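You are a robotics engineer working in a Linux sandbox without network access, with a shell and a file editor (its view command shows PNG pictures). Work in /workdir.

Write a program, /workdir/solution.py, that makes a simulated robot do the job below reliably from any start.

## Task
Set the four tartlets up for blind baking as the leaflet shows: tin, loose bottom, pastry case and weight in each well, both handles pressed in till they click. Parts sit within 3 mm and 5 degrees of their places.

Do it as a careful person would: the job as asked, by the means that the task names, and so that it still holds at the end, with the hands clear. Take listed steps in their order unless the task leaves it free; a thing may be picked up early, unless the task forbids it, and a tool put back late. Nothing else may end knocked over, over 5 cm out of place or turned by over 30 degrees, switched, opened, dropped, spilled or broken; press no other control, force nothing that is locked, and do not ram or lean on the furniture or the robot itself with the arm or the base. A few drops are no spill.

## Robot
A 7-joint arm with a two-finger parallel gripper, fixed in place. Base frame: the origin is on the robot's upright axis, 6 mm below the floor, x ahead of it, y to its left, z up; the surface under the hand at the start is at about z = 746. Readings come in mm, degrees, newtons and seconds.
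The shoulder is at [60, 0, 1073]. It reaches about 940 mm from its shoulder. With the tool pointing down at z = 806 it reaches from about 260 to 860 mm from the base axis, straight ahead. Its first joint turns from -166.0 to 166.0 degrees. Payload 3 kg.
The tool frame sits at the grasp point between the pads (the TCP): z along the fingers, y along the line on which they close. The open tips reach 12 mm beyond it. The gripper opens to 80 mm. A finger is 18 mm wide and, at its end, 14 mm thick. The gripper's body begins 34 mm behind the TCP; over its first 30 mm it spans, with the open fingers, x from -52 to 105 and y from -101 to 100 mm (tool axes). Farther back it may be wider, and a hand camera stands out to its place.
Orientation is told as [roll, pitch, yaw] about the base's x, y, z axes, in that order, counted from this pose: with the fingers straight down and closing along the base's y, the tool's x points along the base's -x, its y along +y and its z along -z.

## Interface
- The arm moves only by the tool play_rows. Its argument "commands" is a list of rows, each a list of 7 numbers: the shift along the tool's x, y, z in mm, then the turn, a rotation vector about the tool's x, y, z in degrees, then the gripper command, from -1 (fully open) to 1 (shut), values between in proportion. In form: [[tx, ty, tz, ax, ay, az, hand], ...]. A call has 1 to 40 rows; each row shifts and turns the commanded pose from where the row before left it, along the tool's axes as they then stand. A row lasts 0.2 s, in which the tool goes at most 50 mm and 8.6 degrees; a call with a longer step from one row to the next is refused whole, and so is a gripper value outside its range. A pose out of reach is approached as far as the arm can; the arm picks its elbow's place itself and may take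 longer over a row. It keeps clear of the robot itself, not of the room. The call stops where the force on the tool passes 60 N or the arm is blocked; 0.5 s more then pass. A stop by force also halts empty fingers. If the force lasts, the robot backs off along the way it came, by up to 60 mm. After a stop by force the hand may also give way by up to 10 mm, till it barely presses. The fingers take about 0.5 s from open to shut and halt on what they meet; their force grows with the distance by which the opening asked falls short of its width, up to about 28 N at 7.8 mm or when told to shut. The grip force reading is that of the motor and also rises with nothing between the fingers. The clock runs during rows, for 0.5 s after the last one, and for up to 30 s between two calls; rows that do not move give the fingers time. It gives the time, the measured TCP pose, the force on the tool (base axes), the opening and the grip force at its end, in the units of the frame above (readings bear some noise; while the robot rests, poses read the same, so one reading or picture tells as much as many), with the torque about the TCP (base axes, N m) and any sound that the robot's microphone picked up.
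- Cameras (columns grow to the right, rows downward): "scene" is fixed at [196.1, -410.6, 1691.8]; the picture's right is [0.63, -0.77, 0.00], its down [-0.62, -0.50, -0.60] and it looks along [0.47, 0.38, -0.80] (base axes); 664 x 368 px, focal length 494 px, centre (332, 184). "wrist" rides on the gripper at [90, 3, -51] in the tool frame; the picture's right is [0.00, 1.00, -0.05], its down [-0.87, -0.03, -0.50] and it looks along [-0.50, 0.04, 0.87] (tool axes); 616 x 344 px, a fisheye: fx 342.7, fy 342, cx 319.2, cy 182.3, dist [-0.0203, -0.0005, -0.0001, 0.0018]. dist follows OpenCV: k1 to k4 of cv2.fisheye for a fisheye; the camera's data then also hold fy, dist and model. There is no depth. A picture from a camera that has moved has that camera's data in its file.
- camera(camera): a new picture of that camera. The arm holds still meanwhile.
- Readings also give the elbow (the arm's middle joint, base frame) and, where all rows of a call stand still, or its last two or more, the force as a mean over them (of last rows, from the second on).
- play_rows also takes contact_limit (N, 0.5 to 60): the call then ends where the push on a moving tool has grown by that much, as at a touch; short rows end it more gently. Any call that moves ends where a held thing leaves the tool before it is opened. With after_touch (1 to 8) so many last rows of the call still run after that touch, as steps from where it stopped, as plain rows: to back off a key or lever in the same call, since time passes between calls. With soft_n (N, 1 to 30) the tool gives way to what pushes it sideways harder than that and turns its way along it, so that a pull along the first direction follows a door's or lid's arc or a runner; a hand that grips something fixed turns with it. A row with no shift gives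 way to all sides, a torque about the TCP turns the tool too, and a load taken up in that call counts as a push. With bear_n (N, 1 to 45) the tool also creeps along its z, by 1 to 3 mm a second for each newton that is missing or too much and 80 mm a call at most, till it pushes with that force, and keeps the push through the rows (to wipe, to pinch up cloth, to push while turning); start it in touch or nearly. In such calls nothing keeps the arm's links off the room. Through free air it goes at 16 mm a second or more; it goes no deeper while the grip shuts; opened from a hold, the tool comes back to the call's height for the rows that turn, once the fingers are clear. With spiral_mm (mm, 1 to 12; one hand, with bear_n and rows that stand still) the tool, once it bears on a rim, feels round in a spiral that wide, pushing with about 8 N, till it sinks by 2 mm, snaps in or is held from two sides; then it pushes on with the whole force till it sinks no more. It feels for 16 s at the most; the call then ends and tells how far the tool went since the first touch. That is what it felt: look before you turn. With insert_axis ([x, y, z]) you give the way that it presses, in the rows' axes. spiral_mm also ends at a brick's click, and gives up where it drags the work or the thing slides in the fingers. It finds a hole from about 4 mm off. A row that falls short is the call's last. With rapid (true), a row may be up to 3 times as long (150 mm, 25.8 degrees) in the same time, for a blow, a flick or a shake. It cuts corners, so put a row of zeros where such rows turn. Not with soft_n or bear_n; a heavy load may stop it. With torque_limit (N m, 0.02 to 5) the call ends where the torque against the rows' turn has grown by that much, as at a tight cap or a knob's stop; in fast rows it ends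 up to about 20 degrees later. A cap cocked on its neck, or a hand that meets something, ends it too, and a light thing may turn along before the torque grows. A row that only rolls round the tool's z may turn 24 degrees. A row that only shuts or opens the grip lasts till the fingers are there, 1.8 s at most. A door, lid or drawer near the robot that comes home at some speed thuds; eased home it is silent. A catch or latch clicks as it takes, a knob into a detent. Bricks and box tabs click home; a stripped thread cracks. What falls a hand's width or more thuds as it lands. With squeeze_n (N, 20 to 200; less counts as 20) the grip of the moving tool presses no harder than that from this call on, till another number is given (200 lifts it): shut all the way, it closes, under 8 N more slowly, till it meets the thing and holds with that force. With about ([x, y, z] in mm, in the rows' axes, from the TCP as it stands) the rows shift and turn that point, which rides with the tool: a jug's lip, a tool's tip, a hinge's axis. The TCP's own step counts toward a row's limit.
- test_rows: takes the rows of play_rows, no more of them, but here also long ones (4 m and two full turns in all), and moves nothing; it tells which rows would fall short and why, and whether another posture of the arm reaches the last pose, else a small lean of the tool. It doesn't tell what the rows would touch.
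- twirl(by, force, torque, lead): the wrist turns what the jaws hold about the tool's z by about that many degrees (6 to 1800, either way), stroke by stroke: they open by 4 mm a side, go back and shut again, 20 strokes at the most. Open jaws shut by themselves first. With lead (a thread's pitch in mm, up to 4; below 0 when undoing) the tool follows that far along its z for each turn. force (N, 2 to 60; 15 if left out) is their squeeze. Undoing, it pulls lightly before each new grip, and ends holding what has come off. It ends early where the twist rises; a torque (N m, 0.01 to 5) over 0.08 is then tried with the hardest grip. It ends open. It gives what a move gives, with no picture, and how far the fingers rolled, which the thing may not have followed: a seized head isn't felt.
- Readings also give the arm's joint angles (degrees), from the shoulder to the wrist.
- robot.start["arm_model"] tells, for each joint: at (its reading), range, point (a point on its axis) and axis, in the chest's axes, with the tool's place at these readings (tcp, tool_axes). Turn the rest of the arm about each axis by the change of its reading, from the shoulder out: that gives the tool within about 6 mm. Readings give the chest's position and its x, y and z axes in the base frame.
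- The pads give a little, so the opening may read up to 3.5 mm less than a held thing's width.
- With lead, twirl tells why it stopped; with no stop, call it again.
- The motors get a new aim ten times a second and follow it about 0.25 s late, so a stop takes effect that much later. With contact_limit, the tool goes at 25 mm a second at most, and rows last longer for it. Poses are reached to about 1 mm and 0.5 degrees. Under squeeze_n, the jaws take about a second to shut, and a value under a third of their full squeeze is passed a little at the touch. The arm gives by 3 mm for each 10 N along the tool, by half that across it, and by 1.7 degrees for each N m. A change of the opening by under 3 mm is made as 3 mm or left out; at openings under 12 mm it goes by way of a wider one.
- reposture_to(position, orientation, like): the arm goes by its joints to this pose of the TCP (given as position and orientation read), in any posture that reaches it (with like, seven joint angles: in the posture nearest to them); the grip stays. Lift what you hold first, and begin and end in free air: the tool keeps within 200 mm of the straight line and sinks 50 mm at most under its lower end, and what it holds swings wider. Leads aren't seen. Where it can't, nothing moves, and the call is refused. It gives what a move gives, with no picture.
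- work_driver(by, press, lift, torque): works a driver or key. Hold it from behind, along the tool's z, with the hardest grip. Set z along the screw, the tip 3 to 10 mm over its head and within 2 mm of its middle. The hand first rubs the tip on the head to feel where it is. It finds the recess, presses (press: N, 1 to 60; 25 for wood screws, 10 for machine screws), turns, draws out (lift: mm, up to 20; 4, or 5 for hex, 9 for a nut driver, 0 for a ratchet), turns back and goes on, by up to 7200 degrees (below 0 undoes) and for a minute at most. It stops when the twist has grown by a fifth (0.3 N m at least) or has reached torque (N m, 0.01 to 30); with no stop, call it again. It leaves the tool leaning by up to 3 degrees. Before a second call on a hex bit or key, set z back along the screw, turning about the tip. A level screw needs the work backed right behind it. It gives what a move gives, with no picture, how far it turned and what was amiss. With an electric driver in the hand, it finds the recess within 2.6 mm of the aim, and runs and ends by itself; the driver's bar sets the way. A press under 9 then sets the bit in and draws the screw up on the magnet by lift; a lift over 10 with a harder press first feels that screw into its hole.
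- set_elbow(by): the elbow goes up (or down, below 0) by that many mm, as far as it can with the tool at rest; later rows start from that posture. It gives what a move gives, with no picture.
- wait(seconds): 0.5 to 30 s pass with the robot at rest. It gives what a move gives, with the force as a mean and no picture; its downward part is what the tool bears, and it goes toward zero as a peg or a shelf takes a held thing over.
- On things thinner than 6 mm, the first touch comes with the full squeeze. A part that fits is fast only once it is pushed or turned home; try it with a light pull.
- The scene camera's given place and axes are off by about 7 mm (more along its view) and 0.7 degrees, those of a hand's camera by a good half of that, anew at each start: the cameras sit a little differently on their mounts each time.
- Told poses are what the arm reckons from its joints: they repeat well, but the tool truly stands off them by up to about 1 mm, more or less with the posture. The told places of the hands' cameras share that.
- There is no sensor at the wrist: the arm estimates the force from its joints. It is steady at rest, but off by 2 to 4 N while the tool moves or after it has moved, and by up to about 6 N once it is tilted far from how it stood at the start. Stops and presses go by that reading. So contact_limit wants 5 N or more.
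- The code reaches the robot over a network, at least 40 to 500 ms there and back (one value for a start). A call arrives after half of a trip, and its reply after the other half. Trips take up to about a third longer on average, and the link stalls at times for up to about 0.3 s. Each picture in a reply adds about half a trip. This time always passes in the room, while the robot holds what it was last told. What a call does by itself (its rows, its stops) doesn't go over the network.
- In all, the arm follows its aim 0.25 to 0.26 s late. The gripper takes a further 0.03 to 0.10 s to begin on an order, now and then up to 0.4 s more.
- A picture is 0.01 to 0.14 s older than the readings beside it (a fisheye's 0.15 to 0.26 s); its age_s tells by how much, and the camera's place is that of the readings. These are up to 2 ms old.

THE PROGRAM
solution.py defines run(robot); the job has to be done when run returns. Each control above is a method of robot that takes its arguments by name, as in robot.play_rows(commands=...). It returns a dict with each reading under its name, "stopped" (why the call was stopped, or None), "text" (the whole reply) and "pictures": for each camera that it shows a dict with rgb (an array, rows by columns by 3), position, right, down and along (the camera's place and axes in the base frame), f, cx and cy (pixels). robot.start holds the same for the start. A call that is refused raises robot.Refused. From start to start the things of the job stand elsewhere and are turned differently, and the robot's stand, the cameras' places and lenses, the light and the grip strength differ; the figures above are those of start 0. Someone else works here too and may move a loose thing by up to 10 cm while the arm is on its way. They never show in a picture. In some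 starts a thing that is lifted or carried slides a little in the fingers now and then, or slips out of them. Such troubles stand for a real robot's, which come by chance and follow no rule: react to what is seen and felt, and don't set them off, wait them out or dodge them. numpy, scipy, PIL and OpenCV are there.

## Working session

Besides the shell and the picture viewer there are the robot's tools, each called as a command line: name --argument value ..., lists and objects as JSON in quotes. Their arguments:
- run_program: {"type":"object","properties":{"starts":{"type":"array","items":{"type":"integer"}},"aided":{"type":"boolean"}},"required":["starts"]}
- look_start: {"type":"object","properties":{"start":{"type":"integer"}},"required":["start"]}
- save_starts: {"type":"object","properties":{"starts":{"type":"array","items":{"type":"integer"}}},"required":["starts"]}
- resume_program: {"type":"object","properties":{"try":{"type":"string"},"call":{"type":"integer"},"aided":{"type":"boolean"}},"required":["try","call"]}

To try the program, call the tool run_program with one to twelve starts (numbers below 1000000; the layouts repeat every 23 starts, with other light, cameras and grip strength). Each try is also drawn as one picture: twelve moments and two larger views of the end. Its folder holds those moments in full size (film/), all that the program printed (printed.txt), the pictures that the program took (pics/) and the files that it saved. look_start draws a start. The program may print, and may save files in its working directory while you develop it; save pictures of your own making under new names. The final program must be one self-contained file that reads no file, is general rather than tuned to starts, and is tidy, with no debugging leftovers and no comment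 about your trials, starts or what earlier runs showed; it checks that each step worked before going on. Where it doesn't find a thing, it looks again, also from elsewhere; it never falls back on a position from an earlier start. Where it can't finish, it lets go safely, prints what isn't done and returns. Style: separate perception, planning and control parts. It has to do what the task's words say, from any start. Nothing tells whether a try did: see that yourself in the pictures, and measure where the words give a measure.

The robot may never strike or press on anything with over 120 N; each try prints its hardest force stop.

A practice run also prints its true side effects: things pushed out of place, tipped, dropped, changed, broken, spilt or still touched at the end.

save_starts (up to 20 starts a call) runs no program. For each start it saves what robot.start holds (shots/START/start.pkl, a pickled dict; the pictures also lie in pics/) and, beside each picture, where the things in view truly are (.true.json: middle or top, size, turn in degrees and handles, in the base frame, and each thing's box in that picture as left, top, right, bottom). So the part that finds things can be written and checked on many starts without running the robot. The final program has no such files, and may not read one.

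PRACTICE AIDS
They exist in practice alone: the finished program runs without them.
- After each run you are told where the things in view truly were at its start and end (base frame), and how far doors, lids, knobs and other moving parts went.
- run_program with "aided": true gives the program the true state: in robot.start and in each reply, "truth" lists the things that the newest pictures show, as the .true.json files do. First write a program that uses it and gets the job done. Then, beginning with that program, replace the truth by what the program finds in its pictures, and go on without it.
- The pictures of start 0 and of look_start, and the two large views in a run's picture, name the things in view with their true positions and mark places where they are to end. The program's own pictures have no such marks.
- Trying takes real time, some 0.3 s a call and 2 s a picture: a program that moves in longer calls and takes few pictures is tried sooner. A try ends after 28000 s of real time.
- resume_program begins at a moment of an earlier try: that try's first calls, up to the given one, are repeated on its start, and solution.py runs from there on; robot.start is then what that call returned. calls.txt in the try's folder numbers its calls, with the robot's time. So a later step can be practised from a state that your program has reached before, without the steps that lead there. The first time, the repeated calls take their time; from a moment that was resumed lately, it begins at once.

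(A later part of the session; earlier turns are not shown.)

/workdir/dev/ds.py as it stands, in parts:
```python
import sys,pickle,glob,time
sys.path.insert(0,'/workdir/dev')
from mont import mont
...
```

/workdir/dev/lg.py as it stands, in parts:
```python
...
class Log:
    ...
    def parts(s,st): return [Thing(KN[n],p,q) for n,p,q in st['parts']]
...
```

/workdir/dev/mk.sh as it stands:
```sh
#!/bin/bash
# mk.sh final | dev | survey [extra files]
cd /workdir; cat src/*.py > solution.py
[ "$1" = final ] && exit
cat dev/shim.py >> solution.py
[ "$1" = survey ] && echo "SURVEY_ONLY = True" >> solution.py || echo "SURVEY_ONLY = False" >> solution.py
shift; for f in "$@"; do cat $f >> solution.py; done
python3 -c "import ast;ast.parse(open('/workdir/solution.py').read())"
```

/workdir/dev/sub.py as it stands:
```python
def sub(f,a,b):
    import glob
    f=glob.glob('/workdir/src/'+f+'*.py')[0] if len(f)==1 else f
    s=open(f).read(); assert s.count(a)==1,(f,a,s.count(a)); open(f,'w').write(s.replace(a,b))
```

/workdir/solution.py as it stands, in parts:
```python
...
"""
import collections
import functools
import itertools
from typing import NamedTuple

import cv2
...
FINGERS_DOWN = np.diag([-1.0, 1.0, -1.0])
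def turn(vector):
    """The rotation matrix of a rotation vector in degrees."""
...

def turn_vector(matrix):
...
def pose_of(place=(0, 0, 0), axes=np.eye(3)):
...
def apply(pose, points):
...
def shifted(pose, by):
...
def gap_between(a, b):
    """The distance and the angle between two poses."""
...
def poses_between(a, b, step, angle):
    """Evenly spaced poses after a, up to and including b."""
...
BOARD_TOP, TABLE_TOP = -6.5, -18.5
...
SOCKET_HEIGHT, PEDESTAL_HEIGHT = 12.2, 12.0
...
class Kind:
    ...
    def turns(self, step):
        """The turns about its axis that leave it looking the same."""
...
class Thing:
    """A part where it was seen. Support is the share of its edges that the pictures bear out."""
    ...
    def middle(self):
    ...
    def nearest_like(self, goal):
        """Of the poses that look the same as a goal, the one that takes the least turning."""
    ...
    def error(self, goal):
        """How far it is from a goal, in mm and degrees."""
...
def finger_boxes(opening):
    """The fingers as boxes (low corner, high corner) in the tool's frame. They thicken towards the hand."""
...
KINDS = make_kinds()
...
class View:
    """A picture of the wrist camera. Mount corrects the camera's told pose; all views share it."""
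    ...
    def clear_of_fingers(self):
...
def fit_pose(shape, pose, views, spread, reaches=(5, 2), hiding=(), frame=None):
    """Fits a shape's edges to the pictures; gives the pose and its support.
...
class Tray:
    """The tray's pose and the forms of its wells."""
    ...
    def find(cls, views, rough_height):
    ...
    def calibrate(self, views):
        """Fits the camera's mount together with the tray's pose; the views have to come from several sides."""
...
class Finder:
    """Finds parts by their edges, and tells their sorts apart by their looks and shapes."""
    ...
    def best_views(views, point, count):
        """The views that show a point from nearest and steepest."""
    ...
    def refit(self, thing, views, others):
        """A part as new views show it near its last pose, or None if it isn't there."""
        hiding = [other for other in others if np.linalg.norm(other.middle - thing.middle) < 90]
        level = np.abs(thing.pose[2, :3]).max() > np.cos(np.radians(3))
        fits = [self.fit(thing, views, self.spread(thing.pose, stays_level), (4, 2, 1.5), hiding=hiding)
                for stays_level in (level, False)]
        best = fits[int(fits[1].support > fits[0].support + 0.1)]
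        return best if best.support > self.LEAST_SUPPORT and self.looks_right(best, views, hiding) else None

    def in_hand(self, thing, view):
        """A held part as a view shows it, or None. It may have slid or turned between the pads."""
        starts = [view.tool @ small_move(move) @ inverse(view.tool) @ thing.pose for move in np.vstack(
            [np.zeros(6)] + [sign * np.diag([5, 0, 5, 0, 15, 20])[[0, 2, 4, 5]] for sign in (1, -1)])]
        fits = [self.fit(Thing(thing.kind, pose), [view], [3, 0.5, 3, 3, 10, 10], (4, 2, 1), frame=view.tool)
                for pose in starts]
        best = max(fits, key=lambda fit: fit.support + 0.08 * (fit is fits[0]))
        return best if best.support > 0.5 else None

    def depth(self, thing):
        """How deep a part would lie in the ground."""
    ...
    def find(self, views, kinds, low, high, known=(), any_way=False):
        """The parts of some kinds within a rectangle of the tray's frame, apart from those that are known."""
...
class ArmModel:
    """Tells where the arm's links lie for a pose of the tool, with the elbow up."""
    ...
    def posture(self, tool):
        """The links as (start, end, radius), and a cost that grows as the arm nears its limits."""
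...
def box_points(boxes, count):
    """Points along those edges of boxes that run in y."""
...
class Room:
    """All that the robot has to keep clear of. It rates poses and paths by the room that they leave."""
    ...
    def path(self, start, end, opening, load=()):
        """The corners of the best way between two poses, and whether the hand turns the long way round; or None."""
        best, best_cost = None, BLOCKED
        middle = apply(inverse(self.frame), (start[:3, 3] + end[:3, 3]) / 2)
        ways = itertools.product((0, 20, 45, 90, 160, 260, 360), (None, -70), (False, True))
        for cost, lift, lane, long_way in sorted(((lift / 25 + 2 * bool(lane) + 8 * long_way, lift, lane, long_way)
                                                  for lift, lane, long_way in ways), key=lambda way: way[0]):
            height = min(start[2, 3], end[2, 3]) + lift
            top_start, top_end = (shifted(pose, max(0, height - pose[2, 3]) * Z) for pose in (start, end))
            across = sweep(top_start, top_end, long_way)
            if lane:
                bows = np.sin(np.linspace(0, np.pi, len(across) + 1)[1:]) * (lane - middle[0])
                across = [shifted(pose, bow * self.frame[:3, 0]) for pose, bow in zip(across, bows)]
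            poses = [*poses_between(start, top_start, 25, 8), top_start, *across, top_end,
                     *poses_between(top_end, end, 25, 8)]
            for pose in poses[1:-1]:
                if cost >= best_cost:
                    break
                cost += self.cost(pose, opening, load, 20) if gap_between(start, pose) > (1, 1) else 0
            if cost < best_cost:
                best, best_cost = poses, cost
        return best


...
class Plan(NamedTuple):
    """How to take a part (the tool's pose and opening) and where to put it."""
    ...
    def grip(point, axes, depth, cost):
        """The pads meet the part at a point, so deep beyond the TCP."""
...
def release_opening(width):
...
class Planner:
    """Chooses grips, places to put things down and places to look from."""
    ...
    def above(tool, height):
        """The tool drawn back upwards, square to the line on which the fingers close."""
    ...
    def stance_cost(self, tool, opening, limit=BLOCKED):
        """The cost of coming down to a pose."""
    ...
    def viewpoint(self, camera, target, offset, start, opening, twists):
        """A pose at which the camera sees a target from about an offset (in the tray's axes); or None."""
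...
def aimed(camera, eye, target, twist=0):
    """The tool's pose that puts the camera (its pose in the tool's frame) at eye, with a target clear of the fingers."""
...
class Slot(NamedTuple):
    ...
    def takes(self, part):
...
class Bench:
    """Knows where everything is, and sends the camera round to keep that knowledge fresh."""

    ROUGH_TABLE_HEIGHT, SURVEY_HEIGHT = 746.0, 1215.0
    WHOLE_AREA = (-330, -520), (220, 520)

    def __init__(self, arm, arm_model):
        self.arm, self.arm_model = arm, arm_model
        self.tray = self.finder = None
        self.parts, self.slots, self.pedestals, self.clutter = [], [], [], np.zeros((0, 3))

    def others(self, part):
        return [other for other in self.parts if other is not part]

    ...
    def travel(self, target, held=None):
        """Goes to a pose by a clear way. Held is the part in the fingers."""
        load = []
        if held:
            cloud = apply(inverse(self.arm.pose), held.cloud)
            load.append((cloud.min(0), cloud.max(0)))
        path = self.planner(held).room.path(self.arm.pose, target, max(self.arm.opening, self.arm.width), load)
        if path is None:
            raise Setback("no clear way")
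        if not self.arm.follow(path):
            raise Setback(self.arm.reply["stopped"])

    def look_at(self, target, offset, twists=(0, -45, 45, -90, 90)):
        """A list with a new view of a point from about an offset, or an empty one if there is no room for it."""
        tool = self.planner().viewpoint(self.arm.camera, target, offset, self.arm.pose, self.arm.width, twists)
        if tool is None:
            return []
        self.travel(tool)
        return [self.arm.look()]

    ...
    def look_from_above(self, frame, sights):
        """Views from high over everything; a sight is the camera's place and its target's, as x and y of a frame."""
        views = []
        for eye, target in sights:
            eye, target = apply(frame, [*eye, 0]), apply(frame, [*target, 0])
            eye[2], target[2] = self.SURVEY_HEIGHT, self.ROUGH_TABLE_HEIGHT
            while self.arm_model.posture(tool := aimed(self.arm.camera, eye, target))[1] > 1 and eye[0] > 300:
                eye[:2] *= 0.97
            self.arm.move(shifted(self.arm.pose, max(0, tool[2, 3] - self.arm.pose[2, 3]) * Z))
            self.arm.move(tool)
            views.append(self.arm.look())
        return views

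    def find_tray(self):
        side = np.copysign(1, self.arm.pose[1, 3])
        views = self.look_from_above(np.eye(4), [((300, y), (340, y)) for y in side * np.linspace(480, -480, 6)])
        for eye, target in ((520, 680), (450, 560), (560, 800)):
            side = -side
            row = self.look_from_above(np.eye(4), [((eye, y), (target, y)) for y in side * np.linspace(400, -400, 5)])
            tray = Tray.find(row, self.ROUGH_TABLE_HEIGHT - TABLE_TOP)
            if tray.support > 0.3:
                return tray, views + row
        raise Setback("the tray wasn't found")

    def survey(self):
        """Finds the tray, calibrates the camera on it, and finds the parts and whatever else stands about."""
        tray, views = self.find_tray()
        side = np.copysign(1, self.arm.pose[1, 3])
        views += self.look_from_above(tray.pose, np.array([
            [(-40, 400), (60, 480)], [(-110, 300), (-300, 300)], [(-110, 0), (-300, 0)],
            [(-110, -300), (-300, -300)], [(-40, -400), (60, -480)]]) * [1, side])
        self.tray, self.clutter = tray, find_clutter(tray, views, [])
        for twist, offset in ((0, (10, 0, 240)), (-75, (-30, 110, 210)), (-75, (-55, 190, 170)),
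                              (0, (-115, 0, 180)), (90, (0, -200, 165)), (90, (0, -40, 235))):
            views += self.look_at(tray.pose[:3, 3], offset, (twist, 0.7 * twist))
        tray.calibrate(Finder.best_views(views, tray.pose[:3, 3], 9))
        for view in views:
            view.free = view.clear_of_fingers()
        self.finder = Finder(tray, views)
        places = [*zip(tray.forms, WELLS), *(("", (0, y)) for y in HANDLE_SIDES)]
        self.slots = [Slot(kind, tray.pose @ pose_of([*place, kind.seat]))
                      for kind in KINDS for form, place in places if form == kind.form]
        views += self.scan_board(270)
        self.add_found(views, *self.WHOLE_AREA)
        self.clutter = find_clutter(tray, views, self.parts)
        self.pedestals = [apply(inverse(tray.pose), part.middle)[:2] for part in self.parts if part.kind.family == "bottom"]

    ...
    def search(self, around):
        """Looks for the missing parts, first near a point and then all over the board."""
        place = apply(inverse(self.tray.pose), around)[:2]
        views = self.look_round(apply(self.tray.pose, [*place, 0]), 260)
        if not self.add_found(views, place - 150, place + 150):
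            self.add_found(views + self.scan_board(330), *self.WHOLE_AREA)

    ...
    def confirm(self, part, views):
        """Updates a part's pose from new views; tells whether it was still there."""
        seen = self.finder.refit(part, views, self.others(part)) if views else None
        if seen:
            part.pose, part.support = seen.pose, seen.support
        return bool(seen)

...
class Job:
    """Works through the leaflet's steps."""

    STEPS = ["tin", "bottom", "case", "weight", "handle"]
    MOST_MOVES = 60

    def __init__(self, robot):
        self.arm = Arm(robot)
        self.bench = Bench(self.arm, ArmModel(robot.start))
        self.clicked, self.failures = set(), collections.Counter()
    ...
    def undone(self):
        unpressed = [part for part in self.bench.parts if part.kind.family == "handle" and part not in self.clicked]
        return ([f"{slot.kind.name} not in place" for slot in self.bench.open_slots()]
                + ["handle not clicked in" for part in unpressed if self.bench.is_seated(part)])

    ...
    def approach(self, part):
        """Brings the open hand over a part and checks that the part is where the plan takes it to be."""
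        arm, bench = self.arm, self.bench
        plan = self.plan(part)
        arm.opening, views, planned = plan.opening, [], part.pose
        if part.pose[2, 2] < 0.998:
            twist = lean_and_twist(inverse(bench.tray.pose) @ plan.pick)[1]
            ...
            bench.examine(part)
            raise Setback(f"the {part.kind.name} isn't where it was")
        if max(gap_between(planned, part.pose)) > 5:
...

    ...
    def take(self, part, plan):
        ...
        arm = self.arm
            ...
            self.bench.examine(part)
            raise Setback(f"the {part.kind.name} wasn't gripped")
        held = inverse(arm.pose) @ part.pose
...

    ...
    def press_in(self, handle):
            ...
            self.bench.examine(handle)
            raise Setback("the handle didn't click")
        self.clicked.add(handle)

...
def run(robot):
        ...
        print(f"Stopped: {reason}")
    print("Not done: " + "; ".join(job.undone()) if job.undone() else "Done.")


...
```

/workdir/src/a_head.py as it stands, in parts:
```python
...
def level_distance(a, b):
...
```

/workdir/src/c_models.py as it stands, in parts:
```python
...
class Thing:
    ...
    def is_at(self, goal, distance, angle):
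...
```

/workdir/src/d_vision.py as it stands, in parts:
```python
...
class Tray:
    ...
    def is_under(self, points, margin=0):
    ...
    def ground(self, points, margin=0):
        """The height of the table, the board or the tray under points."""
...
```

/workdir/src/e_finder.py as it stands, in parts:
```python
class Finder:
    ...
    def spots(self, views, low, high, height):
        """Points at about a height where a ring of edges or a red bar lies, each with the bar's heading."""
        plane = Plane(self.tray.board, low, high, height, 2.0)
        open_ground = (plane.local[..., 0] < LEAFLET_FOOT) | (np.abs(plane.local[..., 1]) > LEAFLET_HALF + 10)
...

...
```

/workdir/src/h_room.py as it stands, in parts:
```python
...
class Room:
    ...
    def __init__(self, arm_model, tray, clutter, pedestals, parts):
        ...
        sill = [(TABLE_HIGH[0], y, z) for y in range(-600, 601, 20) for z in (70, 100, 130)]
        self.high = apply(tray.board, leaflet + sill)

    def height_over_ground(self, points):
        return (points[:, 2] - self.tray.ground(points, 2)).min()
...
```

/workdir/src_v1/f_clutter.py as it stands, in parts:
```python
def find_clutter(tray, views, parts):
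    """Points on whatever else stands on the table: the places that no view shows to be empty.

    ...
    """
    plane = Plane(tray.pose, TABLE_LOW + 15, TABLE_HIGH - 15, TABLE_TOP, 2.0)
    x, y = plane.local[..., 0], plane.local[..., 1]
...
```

```bash
cd /workdir && cat > /tmp/edit2.py <<'E'
import sys; sys.path.insert(0,'/workdir/dev')
from sub import sub
sub('i','''    """How to take a part: its width, the hand's opening and the tool's pose. The cost includes putting it down."""
    cost: float
    width: float
''','''    """How to take a part: the grip, the hand's opening and the tool's pose. The cost includes putting it down."""
    cost: float
    grip: Grip
''')
sub('i','Plan(cost, grip.width, opening, pick)','Plan(cost, grip, opening, pick)')
sub('i','''            ways = [(turn(spin * Z) @ turn((90 + tilt) * X) @ turn(flip * Z), abs(tilt) / 4)
                    for spin in range(0, 360, 30) for tilt in (0, 25) for flip in (0, 180)]
''','''            ways = [(turn(spin * Z) @ turn((90 + tilt) * X), tilt / 4) for spin in range(0, 360, 30) for tilt in (0, 25)]
''')
E
python3 /tmp/edit2.py
cat > src/j_control.py <<'E'


# ======================================================================================================
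# Control
# ======================================================================================================

class Setback(Exception):
    """A step didn't work out."""


class Arm:
    """Moves the robot. Every move is counted from the measured pose, so errors don't add up."""

    TOUCH = 7.0

    def __init__(self, robot):
        self.robot, self.reply, self.mount = robot, robot.start, np.eye(4)
        self.opening, self.clicks = self.width, 0
        self.told_camera = inverse(self.pose) @ self.view(robot.start).told

    @property
    def pose(self):
        axes = Rotation.from_euler("xyz", self.reply["orientation"], degrees=True).as_matrix()
        return pose_of(self.reply["position"], axes @ FINGERS_DOWN)

    @property
    def width(self):
        return self.reply["grip_width"]

    @property
    def force(self):
        return np.array(self.reply["wrist_force"])

    @property
    def holds(self):
        return self.reply["grasp_force"] > 0.8 and self.width > 3

    @property
    def camera(self):
        return self.told_camera @ self.mount

    def view(self, reply):
        return View(reply["pictures"]["wrist"], self.pose, self.width, self.mount)

    def look(self):
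        return self.view(self.robot.camera(camera="wrist"))

    def play(self, poses, **options):
        hand = float(np.clip(1 - self.opening / 40, -1, 1))
        steps = [inverse(a) @ b for a, b in itertools.pairwise([self.pose, *poses])]
        rows = [[*step[:3, 3].tolist(), *turn_vector(step[:3, :3]).tolist(), hand] for step in steps]
        try:
            self.reply = self.robot.play_rows(commands=rows, **options)
        except self.robot.Refused as refusal:
            raise Setback(f"a move was refused ({refusal})") from refusal
        self.clicks += bool(re.search(r"heard.*(snap|click)", self.reply["text"]))

    def follow(self, poses, **options):
        """Goes through poses, one a row; tells whether it got to the end. A light grip may be reported lost in error."""
        alarms = 0
        while poses:
            poses = [*poses_between(self.pose, poses[0], 48, 8.4), *poses[1:]]
            self.play(poses[:40], **options)
            alarm = re.search(r"row (\d+).*left the tool", self.reply["stopped"] or "")
            if self.reply["stopped"] and not (alarm and self.holds and alarms < 5):
                return False
            poses, alarms = (poses[int(alarm[1]) - 1:], alarms + 1) if alarm else (poses[40:], alarms)
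        return True

    def move(self, target, step=40):
        return self.follow(poses_between(self.pose, target, step, 8))

    def feel(self, target, step=40):
        """Moves slowly and stops at a touch."""
        self.follow(poses_between(self.pose, target, step, 8), contact_limit=self.TOUCH)

    def settle(self, target, within=1.3):
        """Moves to a near pose and corrects what is left over."""
        for _ in range(3):
            distance, angle = gap_between(self.pose, target)
            if distance > within or angle > 0.7 * within:
                self.feel(target)
        if max(gap_between(self.pose, target)) > 3:
            raise Setback("the hand fell short of a pose")

    def lower(self, target, tries=4):
        """Feels its way down to a pose, going on from where slopes lead it; tells how much too high it ends."""
        for _ in range(tries):
            before = self.pose[2, 3]
            self.feel(target, 2.5)
            left = self.pose[2, 3] - target[2, 3]
            if left < 1.5 or before - self.pose[2, 3] < 0.3:
                break
            target = shifted(self.pose, -left * Z)
        return left

    def set_opening(self, opening):
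        self.opening = opening
        self.play([self.pose])

    def press(self, most):
        """Presses down harder and harder, yielding sideways, until something clicks or a force is reached."""
        clicks, at_rest = self.clicks, self.force
        for _ in range(30):
            push = self.force - at_rest
            if self.clicks > clicks or push[2] > most:
                break
            if not self.move(shifted(self.pose, [*np.clip(0.08 * push[:2], -1, 1), -2])):
                break
E
cat > src/k_job.py <<'E'


# ======================================================================================================
# The job
# ======================================================================================================

class Bench:
    """Knows where everything is, and sends the camera round to keep that knowledge fresh.

    Load is the part in the fingers. Strangers are parts that were glimpsed where none should be, and doubts are
    points at which something unforeseen has happened.
    """

    ROUGH_TABLE_HEIGHT, SURVEY_HEIGHT = 746.0, 1215.0
    WHOLE_AREA = (-330, -520), (220, 520)

    def __init__(self, arm, arm_model):
        self.arm, self.arm_model = arm, arm_model
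        self.tray = self.finder = self.load = self.grip = None
        self.parts, self.strangers, self.doubts, self.pedestals, self.clutter = [], [], [], [], np.zeros((0, 3))

    # ---- what is known

    def others(self, part):
        return [other for other in self.parts if other is not part]

    def lying_on(self, part):
        return [other for other in self.parts if other is not self.load and other.middle[2] > part.middle[2] - 9
                and other.pose[2, 3] > part.pose[2, 3] + 0.5 and level_distance(other.middle, part.middle) < 30]

    def seating(self):
        """The slots that are filled, each with its part. A part counts only if those under it are in place too."""
        filled = {}
        for slot in self.tray.slots:
            under = [other for other in self.tray.slots if other.place == slot.place and other.kind.seat < slot.kind.seat]
            if all(other in filled for other in under):
                seat, play = self.tray.seat(slot), (4, 10) if slot.kind.family == "handle" else (2.4, 4)
                filled.update((slot, part) for part in self.others(self.load)
                              if part.kind is slot.kind and part.is_at(seat, *play))
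        return filled

    def open_slots(self):
        filled = self.seating()
        return [slot for slot in self.tray.slots if slot not in filled]

    def missing(self):
        """The kinds of which fewer parts are known than the tray takes."""
        return [kind for kind in KINDS
                if sum(slot.kind is kind for slot in self.tray.slots) > sum(part.kind is kind for part in self.parts)]

    def area_round(self, point, reach):
        place = apply(inverse(self.tray.board), point)[:2]
        return place - reach, place + reach

    def planner(self, without=None):
        return Planner(Room(self.arm_model, self.tray, self.clutter, self.pedestals, self.others(without) + self.strangers))

    # ---- going and looking

    def follow_load(self):
        self.load.pose = self.arm.pose @ inverse(self.grip.pose)

    def travel(self, target):
        """Goes to a pose by a clear way."""
        boxes = []
        if self.load:
            cloud = apply(inverse(self.grip.pose), self.load.kind.shape.cloud)
            boxes.append((cloud.min(0), cloud.max(0)))
        path = self.planner(self.load).room.route(self.arm.pose, target, max(self.arm.opening, self.arm.width), boxes)
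        if path is None:
            raise Setback("there is no clear way")
        if not self.arm.follow(path):
            raise Setback(f"the arm {self.arm.reply['stopped']}")

    def look_at(self, target, offset, twists=(0, -45, 45, -90, 90)):
        """A list with a new view of a point from about an offset, or an empty one if there is no room for it."""
        tool = self.planner().viewpoint(self.arm.camera, target, offset, self.arm.pose, self.arm.opening, twists)
        if tool is None:
            return []
        self.travel(tool)
        return [self.arm.look()]

    def look_round(self, point, height):
        target = np.array([*point[:2], self.tray.board[2, 3] + 10])
        offsets = height * np.array([(-0.1, -0.45, 1), (-0.5, 0, 1), (-0.1, 0.45, 1)])
        return [view for offset in offsets for view in self.look_at(target, offset)]

    def look_from_above(self, frame, sights):
        """Views from high over everything; a sight is the camera's place and its target's, as x and y of a frame."""
        views = []
        for eye, target in sights:
            eye, target = apply(frame, [*eye, 0]), apply(frame, [*target, 0])
            eye[2], target[2] = self.SURVEY_HEIGHT, self.ROUGH_TABLE_HEIGHT
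            while self.arm_model.posture(tool := aimed(self.arm.camera, eye, target))[1] > 1 and eye[0] > 300:
                eye[:2] *= 0.97
            if tool[2, 3] > self.arm.pose[2, 3] + 5:
                self.arm.move(shifted(self.arm.pose, (tool[2, 3] - self.arm.pose[2, 3]) * Z))
            self.arm.move(tool)
            views.append(self.arm.look())
        return views

    def scan_board(self, height):
        targets = [(-130, 290), (60, 320), (50, 190), (-150, 0), (50, -190), (60, -320), (-130, -290)]
        return [view for target in targets
                for view in self.look_at(apply(self.tray.board, [*target, 0]), (-50, 0, height), (0, -30, 30))]

    # ---- finding things

    def find_tray(self):
        side, views = np.copysign(1, self.arm.pose[1, 3]), []
        for eye, target in ((520, 680), (450, 560), (560, 800)):
            row = self.look_from_above(np.eye(4), [((eye, y), (target, y)) for y in side * np.linspace(400, -400, 5)])
            tray, side, views = Tray.find(row, self.ROUGH_TABLE_HEIGHT - TABLE_TOP), -side, views + row
            if tray.support > Tray.LEAST_SUPPORT:
                return tray, views
        raise Setback("the tray wasn't found")

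    def survey(self):
        """Finds the tray, calibrates the camera on it, and finds the parts and whatever else stands about."""
        side = np.copysign(1, self.arm.pose[1, 3])
        views = self.look_from_above(np.eye(4), [((300, y), (340, y)) for y in side * np.linspace(480, -480, 6)])
        tray, row = self.find_tray()
        views += row + self.look_from_above(tray.board, np.array([
            [(-40, 400), (60, 480)], [(-110, 300), (-300, 300)], [(-110, 0), (-300, 0)],
            [(-110, -300), (-300, -300)], [(-40, -400), (60, -480)]]) * [1, side])
        self.tray, self.clutter = tray, find_clutter(tray, views, [])
        for twist, offset in ((0, (10, 0, 240)), (-75, (-30, 110, 210)), (-75, (-55, 190, 170)),
                              (0, (-115, 0, 180)), (90, (0, -200, 165)), (90, (0, -40, 235))):
            views += self.look_at(tray.pose[:3, 3], offset, (twist, 0.7 * twist))
        tray.calibrate(Finder.best_views(views, tray.pose[:3, 3], 9))
        for view in views:
            view.free = view.clear_of_fingers()
        self.finder = Finder(tray, views)
        views += self.scan_board(270)
        self.add_found(views, self.WHOLE_AREA, Finder.LEAST_SUPPORT)
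        self.clutter = find_clutter(tray, views, self.parts)

    def add_found(self, views, area, least_support):
        """Looks for the missing parts in an area, first for those that lie in a usual way."""
        for any_way, least in ((False, Finder.GOOD_SUPPORT), (True, least_support)):
            kinds = self.missing()
            known = [part for part in self.parts if any(part.kind.family == kind.family for kind in kinds)]
            for part in self.finder.find(views, kinds, area, known, any_way) if kinds and views else ():
                if part.kind in self.missing() and part.support > least:
                    self.parts.append(part)
                    if part.kind.family == "bottom" and abs(self.finder.depth(part) + PEDESTAL_HEIGHT) < 3:
                        self.pedestals.append(part.pose[:3, 3])
        self.strangers = [stranger for stranger in self.strangers
                          if all(level_distance(stranger.middle, part.middle) > 20 for part in self.parts)]

    def search(self, point):
        """Looks for the missing parts, first near a point and then all over the board."""
        views = self.look_round(point, 260)
        self.add_found(views, self.area_round(point, 150), Finder.GOOD_SUPPORT)
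        if self.missing():
            self.recount(views)

    def recount(self, views=()):
        views = [*views, *self.scan_board(300)]
        self.update(self.parts, views)
        self.add_found(views, self.WHOLE_AREA, Finder.LEAST_SUPPORT)
        self.strangers = []

    # ---- checking things

    def confirm(self, part, views):
        """Updates a part's pose from new views; tells whether it was still there."""
        seen = self.finder.refit(part, views, self.others(part))
        if seen:
            part.pose, part.support = part.nearest_like(seen.pose), seen.support
        return bool(seen)

    def update(self, parts, views):
        """Updates parts from the top of each stack down to the first one in place; forgets those that have gone."""
        for part in sorted(parts, key=lambda part: len(self.lying_on(part))):
            cover, showing = self.lying_on(part), Finder.best_views(views, part.middle, 3)
            if showing and not set(cover) & set(self.seating().values()):
                if not self.confirm(part, showing) and not cover:
                    self.parts.remove(part)

    def shift_tray(self, pose):
        for part in self.others(self.load):
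            if self.tray.is_under(part.middle):
                part.pose = pose @ inverse(self.tray.pose) @ part.pose
        self.tray.pose = pose

    def track_tray(self, views):
        """Follows a small shift of the tray; tells whether it is still there."""
        pose, support = fit_pose(self.tray.shape, self.tray.pose, views, Tray.SLIDING, (4, 2, 1.5), self.parts)
        if support > Tray.LEAST_SUPPORT:
            self.shift_tray(pose)
        return support > Tray.LEAST_SUPPORT

    def review(self, point, reach=45):
        """Looks at what lies round a point from several sides, and for whatever has gone."""
        views = self.look_round(point, 140 + 0.7 * reach)
        if views and self.tray.is_under(point) and not self.track_tray(views):
            self.shift_tray(self.find_tray()[0].pose)
        self.update([part for part in self.parts if level_distance(part.middle, point) < reach], views)
        if self.missing():
            self.search(point)

    def note_strangers(self, view, point):
        """Notes parts beside a point that somebody may have moved there."""
        kinds = {part.kind for part in self.others(self.load)
                 if 30 < level_distance(part.middle, point) < 190 and not self.tray.is_under(part.middle)}
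        known = self.parts + self.strangers
        self.strangers += [thing for thing in self.finder.find([view], kinds, self.area_round(point, 90), known)
                           if thing.support > Finder.GOOD_SUPPORT and not self.tray.is_under(thing.middle)
                           and all(level_distance(thing.middle, other.middle) > 30 for other in known)]

    def see_load(self, view):
        """Updates the grip from a view of the load; tells whether that still sits much as it did."""
        self.follow_load()
        load, squeeze = self.load, self.arm.width / self.grip.width if self.load.kind.family == "case" else 1.0
        seen = self.finder.in_hand(load, view, min(squeeze, 1.0))
        if not seen:
            raise Setback(f"the {load.kind.name} has shifted in the fingers")
        steady = seen.is_at(load.pose, 4, 8)
        load.pose = load.nearest_like(seen.pose)
        self.grip = self.grip._replace(pose=inverse(load.pose) @ self.arm.pose)
        return steady

    def trouble(self, point, reason):
        self.doubts.append(point)
        return Setback(reason)


class Job:
    """Works through the leaflet's steps."""

    STEPS = ["tin", "bottom", "case", "weight", "handle"]
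    MOST_TRIES = 14
    CARRY_HEIGHT, PASTRY_SQUEEZE, HARDEST_PRESS = 33.0, 5.5, 50.0

    def __init__(self, robot):
        self.arm = Arm(robot)
        self.bench = Bench(self.arm, ArmModel(robot.start))
        self.clicked, self.parked, self.failed_picks, self.failures = set(), set(), [], collections.Counter()

    def run(self):
        """Goes on until a last look finds everything in place, or until many tries in a row have led nowhere."""
        bench = self.bench
        bench.survey()
        fewest, tries = len(self.undone()), 0
        while tries < self.MOST_TRIES:
            try:
                self.recover()
                if tries in (6, 10):
                    bench.recount()
                if not self.undone():
                    bench.review(bench.tray.pose[:3, 3], 110)
                    if not self.undone():
                        return
                self.advance()
            except Setback as setback:
                print(f"Trying again: {setback}.")
            left = len(self.undone())
            fewest, tries = min(left, fewest), 0 if left < fewest else tries + 1

    def undone(self):
        if not self.bench.finder:
            return ["the whole job"]
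        return ([f"{slot.kind.name} not in place" for slot in self.bench.open_slots()]
                + ["handle not clicked in" for _ in self.unpressed()])

    def unpressed(self):
        return [part for part in self.bench.seating().values() if part.kind.family == "handle" and part not in self.clicked]

    def advance(self):
        """Clears away what lies askew on the tray, or else does the next thing that the leaflet asks for."""
        bench, slots = self.bench, self.bench.open_slots()
        family = min((slot.kind.family for slot in slots), key=self.STEPS.index, default="handle")
        seated = bench.seating().values()
        loose = [part for part in bench.parts if part not in seated]
        strays = [part for part in loose if bench.tray.is_under(part.cloud, -6).any()]
        due = [part for part in loose if part.kind.family == family]
        if strays:
            part = max(strays, key=lambda part: part.cloud[:, 2].max() - 3 * self.failures[part])
        elif family == "handle" and self.unpressed():
            return self.press_in(self.unpressed()[0])
        elif due:
            # Square parts go first, as their grip needs more room.
            part = min(due, key=lambda part: (self.failures[part], part not in self.parked, part.kind.form != "square",
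                                              level_distance(part.middle, bench.tray.pose[:3, 3])))
        else:
            return bench.recount()
        slots = [slot for slot in slots if slot.kind is part.kind and slot.kind.family == family]
        under = [slot for slot in slots if level_distance(bench.tray.seat(slot)[:3, 3], part.middle) < 10]
        self.failures[part] += 1
        if family == "bottom" and under:
            self.tamp(part, under[0])
        else:
            self.transfer(part, slots)
        self.failures[part] -= 1

    # ---- choosing how

    def seat_goals(self, part, slots):
        seats = [self.bench.tray.seat(slot) for slot in slots]
        return [(seat @ symmetry, level_distance(seat[:3, 3], part.middle) / 100)
                for seat in seats for symmetry in part.kind.turns(15)]

    def parking_goals(self, part):
        """Where a part may wait. A handle has to lie so that it can be taken by a leg and stood up."""
        bench, planner = self.bench, self.bench.planner(part)
        free = [top for top in bench.pedestals if all(level_distance(top, other.middle) > 40 for other in bench.others(part))]
        goals = planner.parking_goals(part.kind, free)
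        if part.kind.family != "handle":
            return goals
        seats = self.seat_goals(part, [slot for slot in bench.open_slots() if slot.kind is part.kind])
        onward = [planner.plan(Thing(part.kind, goal), seats, True, self.arm.pose) for goal, _ in goals[::2]]
        return [(goal, cost + onward[k // 2].cost) for k, (goal, cost) in enumerate(goals) if onward[k // 2]]

    def plan(self, part, slots):
        """A plan that takes a part to a slot, or else to where that gets easier; and which of the two it does."""
        planner, start = self.bench.planner(part), self.arm.pose
        direct = slots and planner.plan(part, self.seat_goals(part, slots), True, start, self.failed_picks)
        patience = -40 if part.kind.family == "handle" and abs(part.pose[2, 1]) < 0.995 else 30 * (part in self.parked)
        if direct and direct.cost < 15 + patience:
            return direct, True
        parking = planner.plan(part, self.parking_goals(part), False, start, self.failed_picks)
        if direct and (not parking or direct.cost < parking.cost + 10 + patience):
            return direct, True
        if not parking:
            raise self.bench.trouble(part.middle, f"there is no room to take the {part.kind.name}")
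        return parking, False

    # ---- moving parts

    def transfer(self, part, slots):
        plan, direct = self.approach(part, slots)
        self.take(part, plan)
        if direct:
            self.insert(part, slots)
        else:
            self.park(part)

    def approach(self, part, slots):
        """Brings the open hand over a part and checks that the part is where the plan takes it to be."""
        arm, bench, views = self.arm, self.bench, []
        for _ in range(3):
            (plan, direct), planned = self.plan(part, slots), part.pose
            arm.opening = plan.opening
            self.failed_picks.append(plan.pick)
            if part.pose[2, 2] < 0.998 and not views:
                twist = lean_and_twist(inverse(bench.tray.board) @ plan.pick)[1]
                views = bench.look_at(part.middle, (0, 0, 190), (twist, twist - 40, twist + 40))
            bench.travel(Planner.above(plan.pick, Planner.HOVER))
            self.failed_picks.pop()
            views.append(arm.look())
            if not bench.confirm(part, views):
                break
            strangers = len(bench.strangers)
            bench.note_strangers(views[-1], plan.pick[:3, 3])
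            if part.is_at(planned, 4, 6) and len(bench.strangers) == strangers:
                return plan._replace(pick=part.pose @ inverse(planned) @ plan.pick), direct
        raise bench.trouble(part.middle, f"the {part.kind.name} isn't where it was")

    def take(self, part, plan):
        """Grips a part and lifts it. Pastry is only pinched lightly; for low things the fingers feel for the ground."""
        arm, bench, width = self.arm, self.bench, plan.grip.width
        tips = apply(plan.pick, box_points(finger_boxes(width), 2))
        self.failed_picks.append(plan.pick)
        arm.settle(Planner.above(plan.pick, 25))
        if (tips[:, 2] - bench.tray.ground(tips)).min() < 1.7:
            arm.feel(Planner.above(plan.pick, 5))
            arm.lower(Planner.above(plan.pick, -4), 1)
        else:
            arm.feel(plan.pick)
        arrived = gap_between(arm.pose, plan.pick)[0] < 3.5
        if arrived:
            arm.set_opening(width - self.PASTRY_SQUEEZE if part.kind.family == "case" else max(0.0, width - 20))
        if not (arrived and arm.holds and -14 < arm.width - width < 6):
            arm.set_opening(plan.opening)
            raise bench.trouble(part.middle, f"the {part.kind.name} wasn't gripped")
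        self.failed_picks.pop()
        self.clicked.discard(part)
        pose = Thing(part.kind, plan.pick @ inverse(plan.grip.pose)).nearest_like(part.pose)
        held = inverse(arm.pose) @ pose
        held[1, 3] = (inverse(plan.pick) @ pose)[1, 3]
        bench.load, bench.grip = part, plan.grip._replace(pose=inverse(held))
        arm.move(self.carrying(arm.pose), 12)

    def carrying(self, tool):
        """A pose raised until the load would pass over whatever lies on the board."""
        lowest = Thing(self.bench.load.kind, tool @ inverse(self.bench.grip.pose)).cloud[:, 2].min()
        return Planner.above(tool, max(18.0, self.bench.tray.board[2, 3] + self.CARRY_HEIGHT - lowest))

    def check_hold(self):
        if not self.arm.holds:
            raise Setback(f"the {self.bench.load.kind.name} slipped out")

    def best_place(self, goals):
        """The best of some goals for the load as it is held, and the tool's pose for letting go there."""
        bench = self.bench
        places = list(bench.planner(bench.load).places(bench.load.kind, bench.grip, goals))
        if not places:
            raise Setback(f"there is no room to put the {bench.load.kind.name} down")
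        return min(places, key=lambda place: place[0] + gap_between(self.arm.pose, place[2])[1] / 200)[1:]

    def bring_over(self, goals):
        """Carries the load over the best of some goals and sees how it sits in the fingers; gives goal and view."""
        for _ in range(4):
            self.check_hold()
            goal, tool = self.best_place(goals)
            self.bench.travel(self.carrying(tool))
            self.check_hold()
            view = self.arm.look()
            if self.bench.see_load(view):
                return goal, view
        raise Setback(f"the {self.bench.load.kind.name} keeps sliding")

    def lower_onto(self, goal, tries):
        """Lowers the load onto a goal; tells how much too high it ends."""
        _, tool = self.best_place([(self.bench.load.nearest_like(goal), 0)])
        self.arm.settle(Planner.above(tool, 16), 1.0)
        self.check_hold()
        return self.arm.lower(tool, tries)

    def insert(self, part, slots):
        """Lowers the load into a slot. If it catches, it is seen to again; a handle is then tried a little aside."""
        bench, clicks = self.bench, self.arm.clicks
        for aside in (0, 1.7, -1.7, 3.4, -3.4) if part.kind.family == "handle" else (0, 0):
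            before = bench.tray.pose
            goal, view = self.bring_over(self.seat_goals(part, slots))
            slots = [min(slots, key=lambda slot: level_distance(bench.tray.seat(slot)[:3, 3], goal[:3, 3]))]
            if not bench.track_tray([view]):
                raise bench.trouble(goal[:3, 3], "the tray isn't where it was")
            goal = bench.tray.pose @ inverse(before) @ goal
            if self.lower_onto(goal @ pose_of(aside * Y), 4) < 2.5:
                self.let_go(goal)
                if part not in bench.seating().values():
                    bench.doubts = [part.middle]
                if self.arm.clicks > clicks:
                    self.clicked.add(part)
                return
            self.arm.move(self.carrying(self.arm.pose), 12)
        raise bench.trouble(goal[:3, 3], f"the {part.kind.name} doesn't go in")

    def park(self, part):
        bench = self.bench
        for _ in range(3):
            strangers = len(bench.strangers)
            goal, view = self.bring_over(self.parking_goals(part))
            bench.note_strangers(view, goal[:3, 3])
            if len(bench.strangers) == strangers:
                break
        self.lower_onto(goal, 1)
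        self.let_go(goal)
        self.parked.add(part)

    def let_go(self, goal):
        """Opens the fingers a little, draws them off, and checks that the part has stayed at its goal."""
        arm, bench, part = self.arm, self.bench, self.bench.load
        arm.set_opening(release_opening(bench.grip.width))
        bench.load, part.pose = None, goal
        if arm.pose[2, 2] > -0.6:
            arm.move(arm.pose @ pose_of(-30 * Z))
        arm.move(Planner.above(arm.pose, Planner.HOVER))
        if not bench.confirm(part, [arm.look()]):
            bench.doubts.append(part.middle)

    # ---- pressing

    def fingertips_over(self, part, point, twists):
        """Brings the shut fingers close over a point of a part; gives the tool's pose at which they would touch it."""
        planner, axes = self.bench.planner(part), self.bench.tray.pose[:3, :3]
        tool = min((pose_of(point + 12 * Z, axes @ turn(twist * Z) @ FINGERS_DOWN) for twist in twists),
                   key=lambda pose: planner.stance_cost(pose, 0))
        self.arm.opening = 0.0
        self.bench.travel(shifted(tool, 35 * Z))
        self.arm.settle(shifted(tool, 10 * Z))
        return tool

    def tamp(self, bottom, slot):
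        """Rubs lightly on a loose bottom that has caught in its tin, so that it slides down flat."""
        arm, seat = self.arm, self.bench.tray.seat(slot)
        tool = self.fingertips_over(bottom, seat[:3, 3] + 12 * Z, range(-90, 91, 30))
        twist = turn_vector(bottom.nearest_like(seat)[:3, :3] @ bottom.pose[:3, :3].T)[2]
        arm.lower(shifted(tool, -14 * Z), 2)
        shift = np.clip(seat[:3, 3] - bottom.middle, -2, 2) * [1, 1, 0] - 2 * Z
        arm.move(pose_of(arm.pose[:3, 3] + shift, turn(np.clip(twist, -20, 20) * Z) @ arm.pose[:3, :3]))
        arm.move(shifted(arm.pose, 50 * Z))
        self.bench.doubts.append(bottom.middle)

    def press_in(self, handle):
        """Presses on the middle of a handle's bar until it clicks."""
        arm, clicks = self.arm, self.arm.clicks
        tool = self.fingertips_over(handle, apply(handle.pose, handle.kind.shape.cloud[:, 2].max() * Z), (0, 90, -90))
        arm.lower(shifted(tool, -6 * Z), 1)
        if arm.pose[2, 3] > tool[2, 3] - 5:
            arm.press(self.HARDEST_PRESS)
        arm.move(shifted(arm.pose, 70 * Z))
        if arm.clicks == clicks:
            raise self.bench.trouble(handle.middle, "the handle didn't click")
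        self.clicked.add(handle)

    # ---- getting out of trouble

    def free_hand(self):
        """Puts down what is still held, by feel if need be; forgets a part that has slipped out; and lifts the hand."""
        arm, bench, part = self.arm, self.bench, self.bench.load
        if part and arm.holds:
            with contextlib.suppress(Setback):
                self.park(part)
        if bench.load and arm.holds:
            arm.feel(shifted(arm.pose, (bench.tray.board[2, 3] + TABLE_TOP - arm.pose[2, 3]) * Z))
            self.let_go(arm.pose @ inverse(bench.grip.pose))
        elif bench.load:
            bench.follow_load()
            bench.parts.remove(part)
            bench.doubts.append(part.middle)
            bench.load = None
            arm.set_opening(release_opening(bench.grip.width))
        if arm.pose[2, 3] < bench.tray.board[2, 3] + 55:
            arm.feel(Planner.above(arm.pose, 35))

    def recover(self):
        self.free_hand()
        while self.bench.doubts:
            self.bench.review(self.bench.doubts.pop())

    def withdraw(self):
        if self.bench.finder:
            self.free_hand()
            self.bench.travel(self.bench.planner().room.hub)


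def run(robot):
    job = Job(robot)
    for stage in (job.run, job.withdraw):
        try:
            stage()
        except Setback as reason:
            print(f"Stopped: {reason}.")
    print("Not done: " + "; ".join(job.undone()) + "." if job.undone() else "Done.")
E
cat > /tmp/edit3.py <<'E'
import sys; sys.path.insert(0,'/workdir/dev')
from sub import sub
sub('a','import collections\n','import collections\nimport contextlib\n')
sub('a','import itertools\n','import itertools\nimport re\n')
sub('h','''        self.high = apply(tray.board, leaflet + sill)
''','''        self.high = apply(tray.board, leaflet + sill)
        self.hub = tray.board @ pose_of([-90, 0, 230], FINGERS_DOWN)
''')
sub('h','''"""The corners of the best way between two poses, and whether the hand turns the long way round; or None."""''','''"""The poses along the best way between two poses, or None."""''')
sub('h','''        return best


def lean_and_twist''','''        return best

    def route(self, start, end, opening, load=()):
        """A path, if need be by way of a roomy place over the tray; or None."""
        if direct := self.path(start, end, opening, load):
            return direct
        there, onward = self.path(start, self.hub, opening, load), self.path(self.hub, end, opening, load)
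        return there and onward and [*there, *onward]


def lean_and_twist''')
s=open('/workdir/src/f_clutter.py').read().replace('tray.pose','tray.board'); open('/workdir/src/f_clutter.py','w').write(s)
E
python3 /tmp/edit3.py; dev/mk.sh final; python3 -c "import solution"; python3 -m pyflakes solution.py 2>&1 | head
```

```text
python3.13: No module named pyflakes
```

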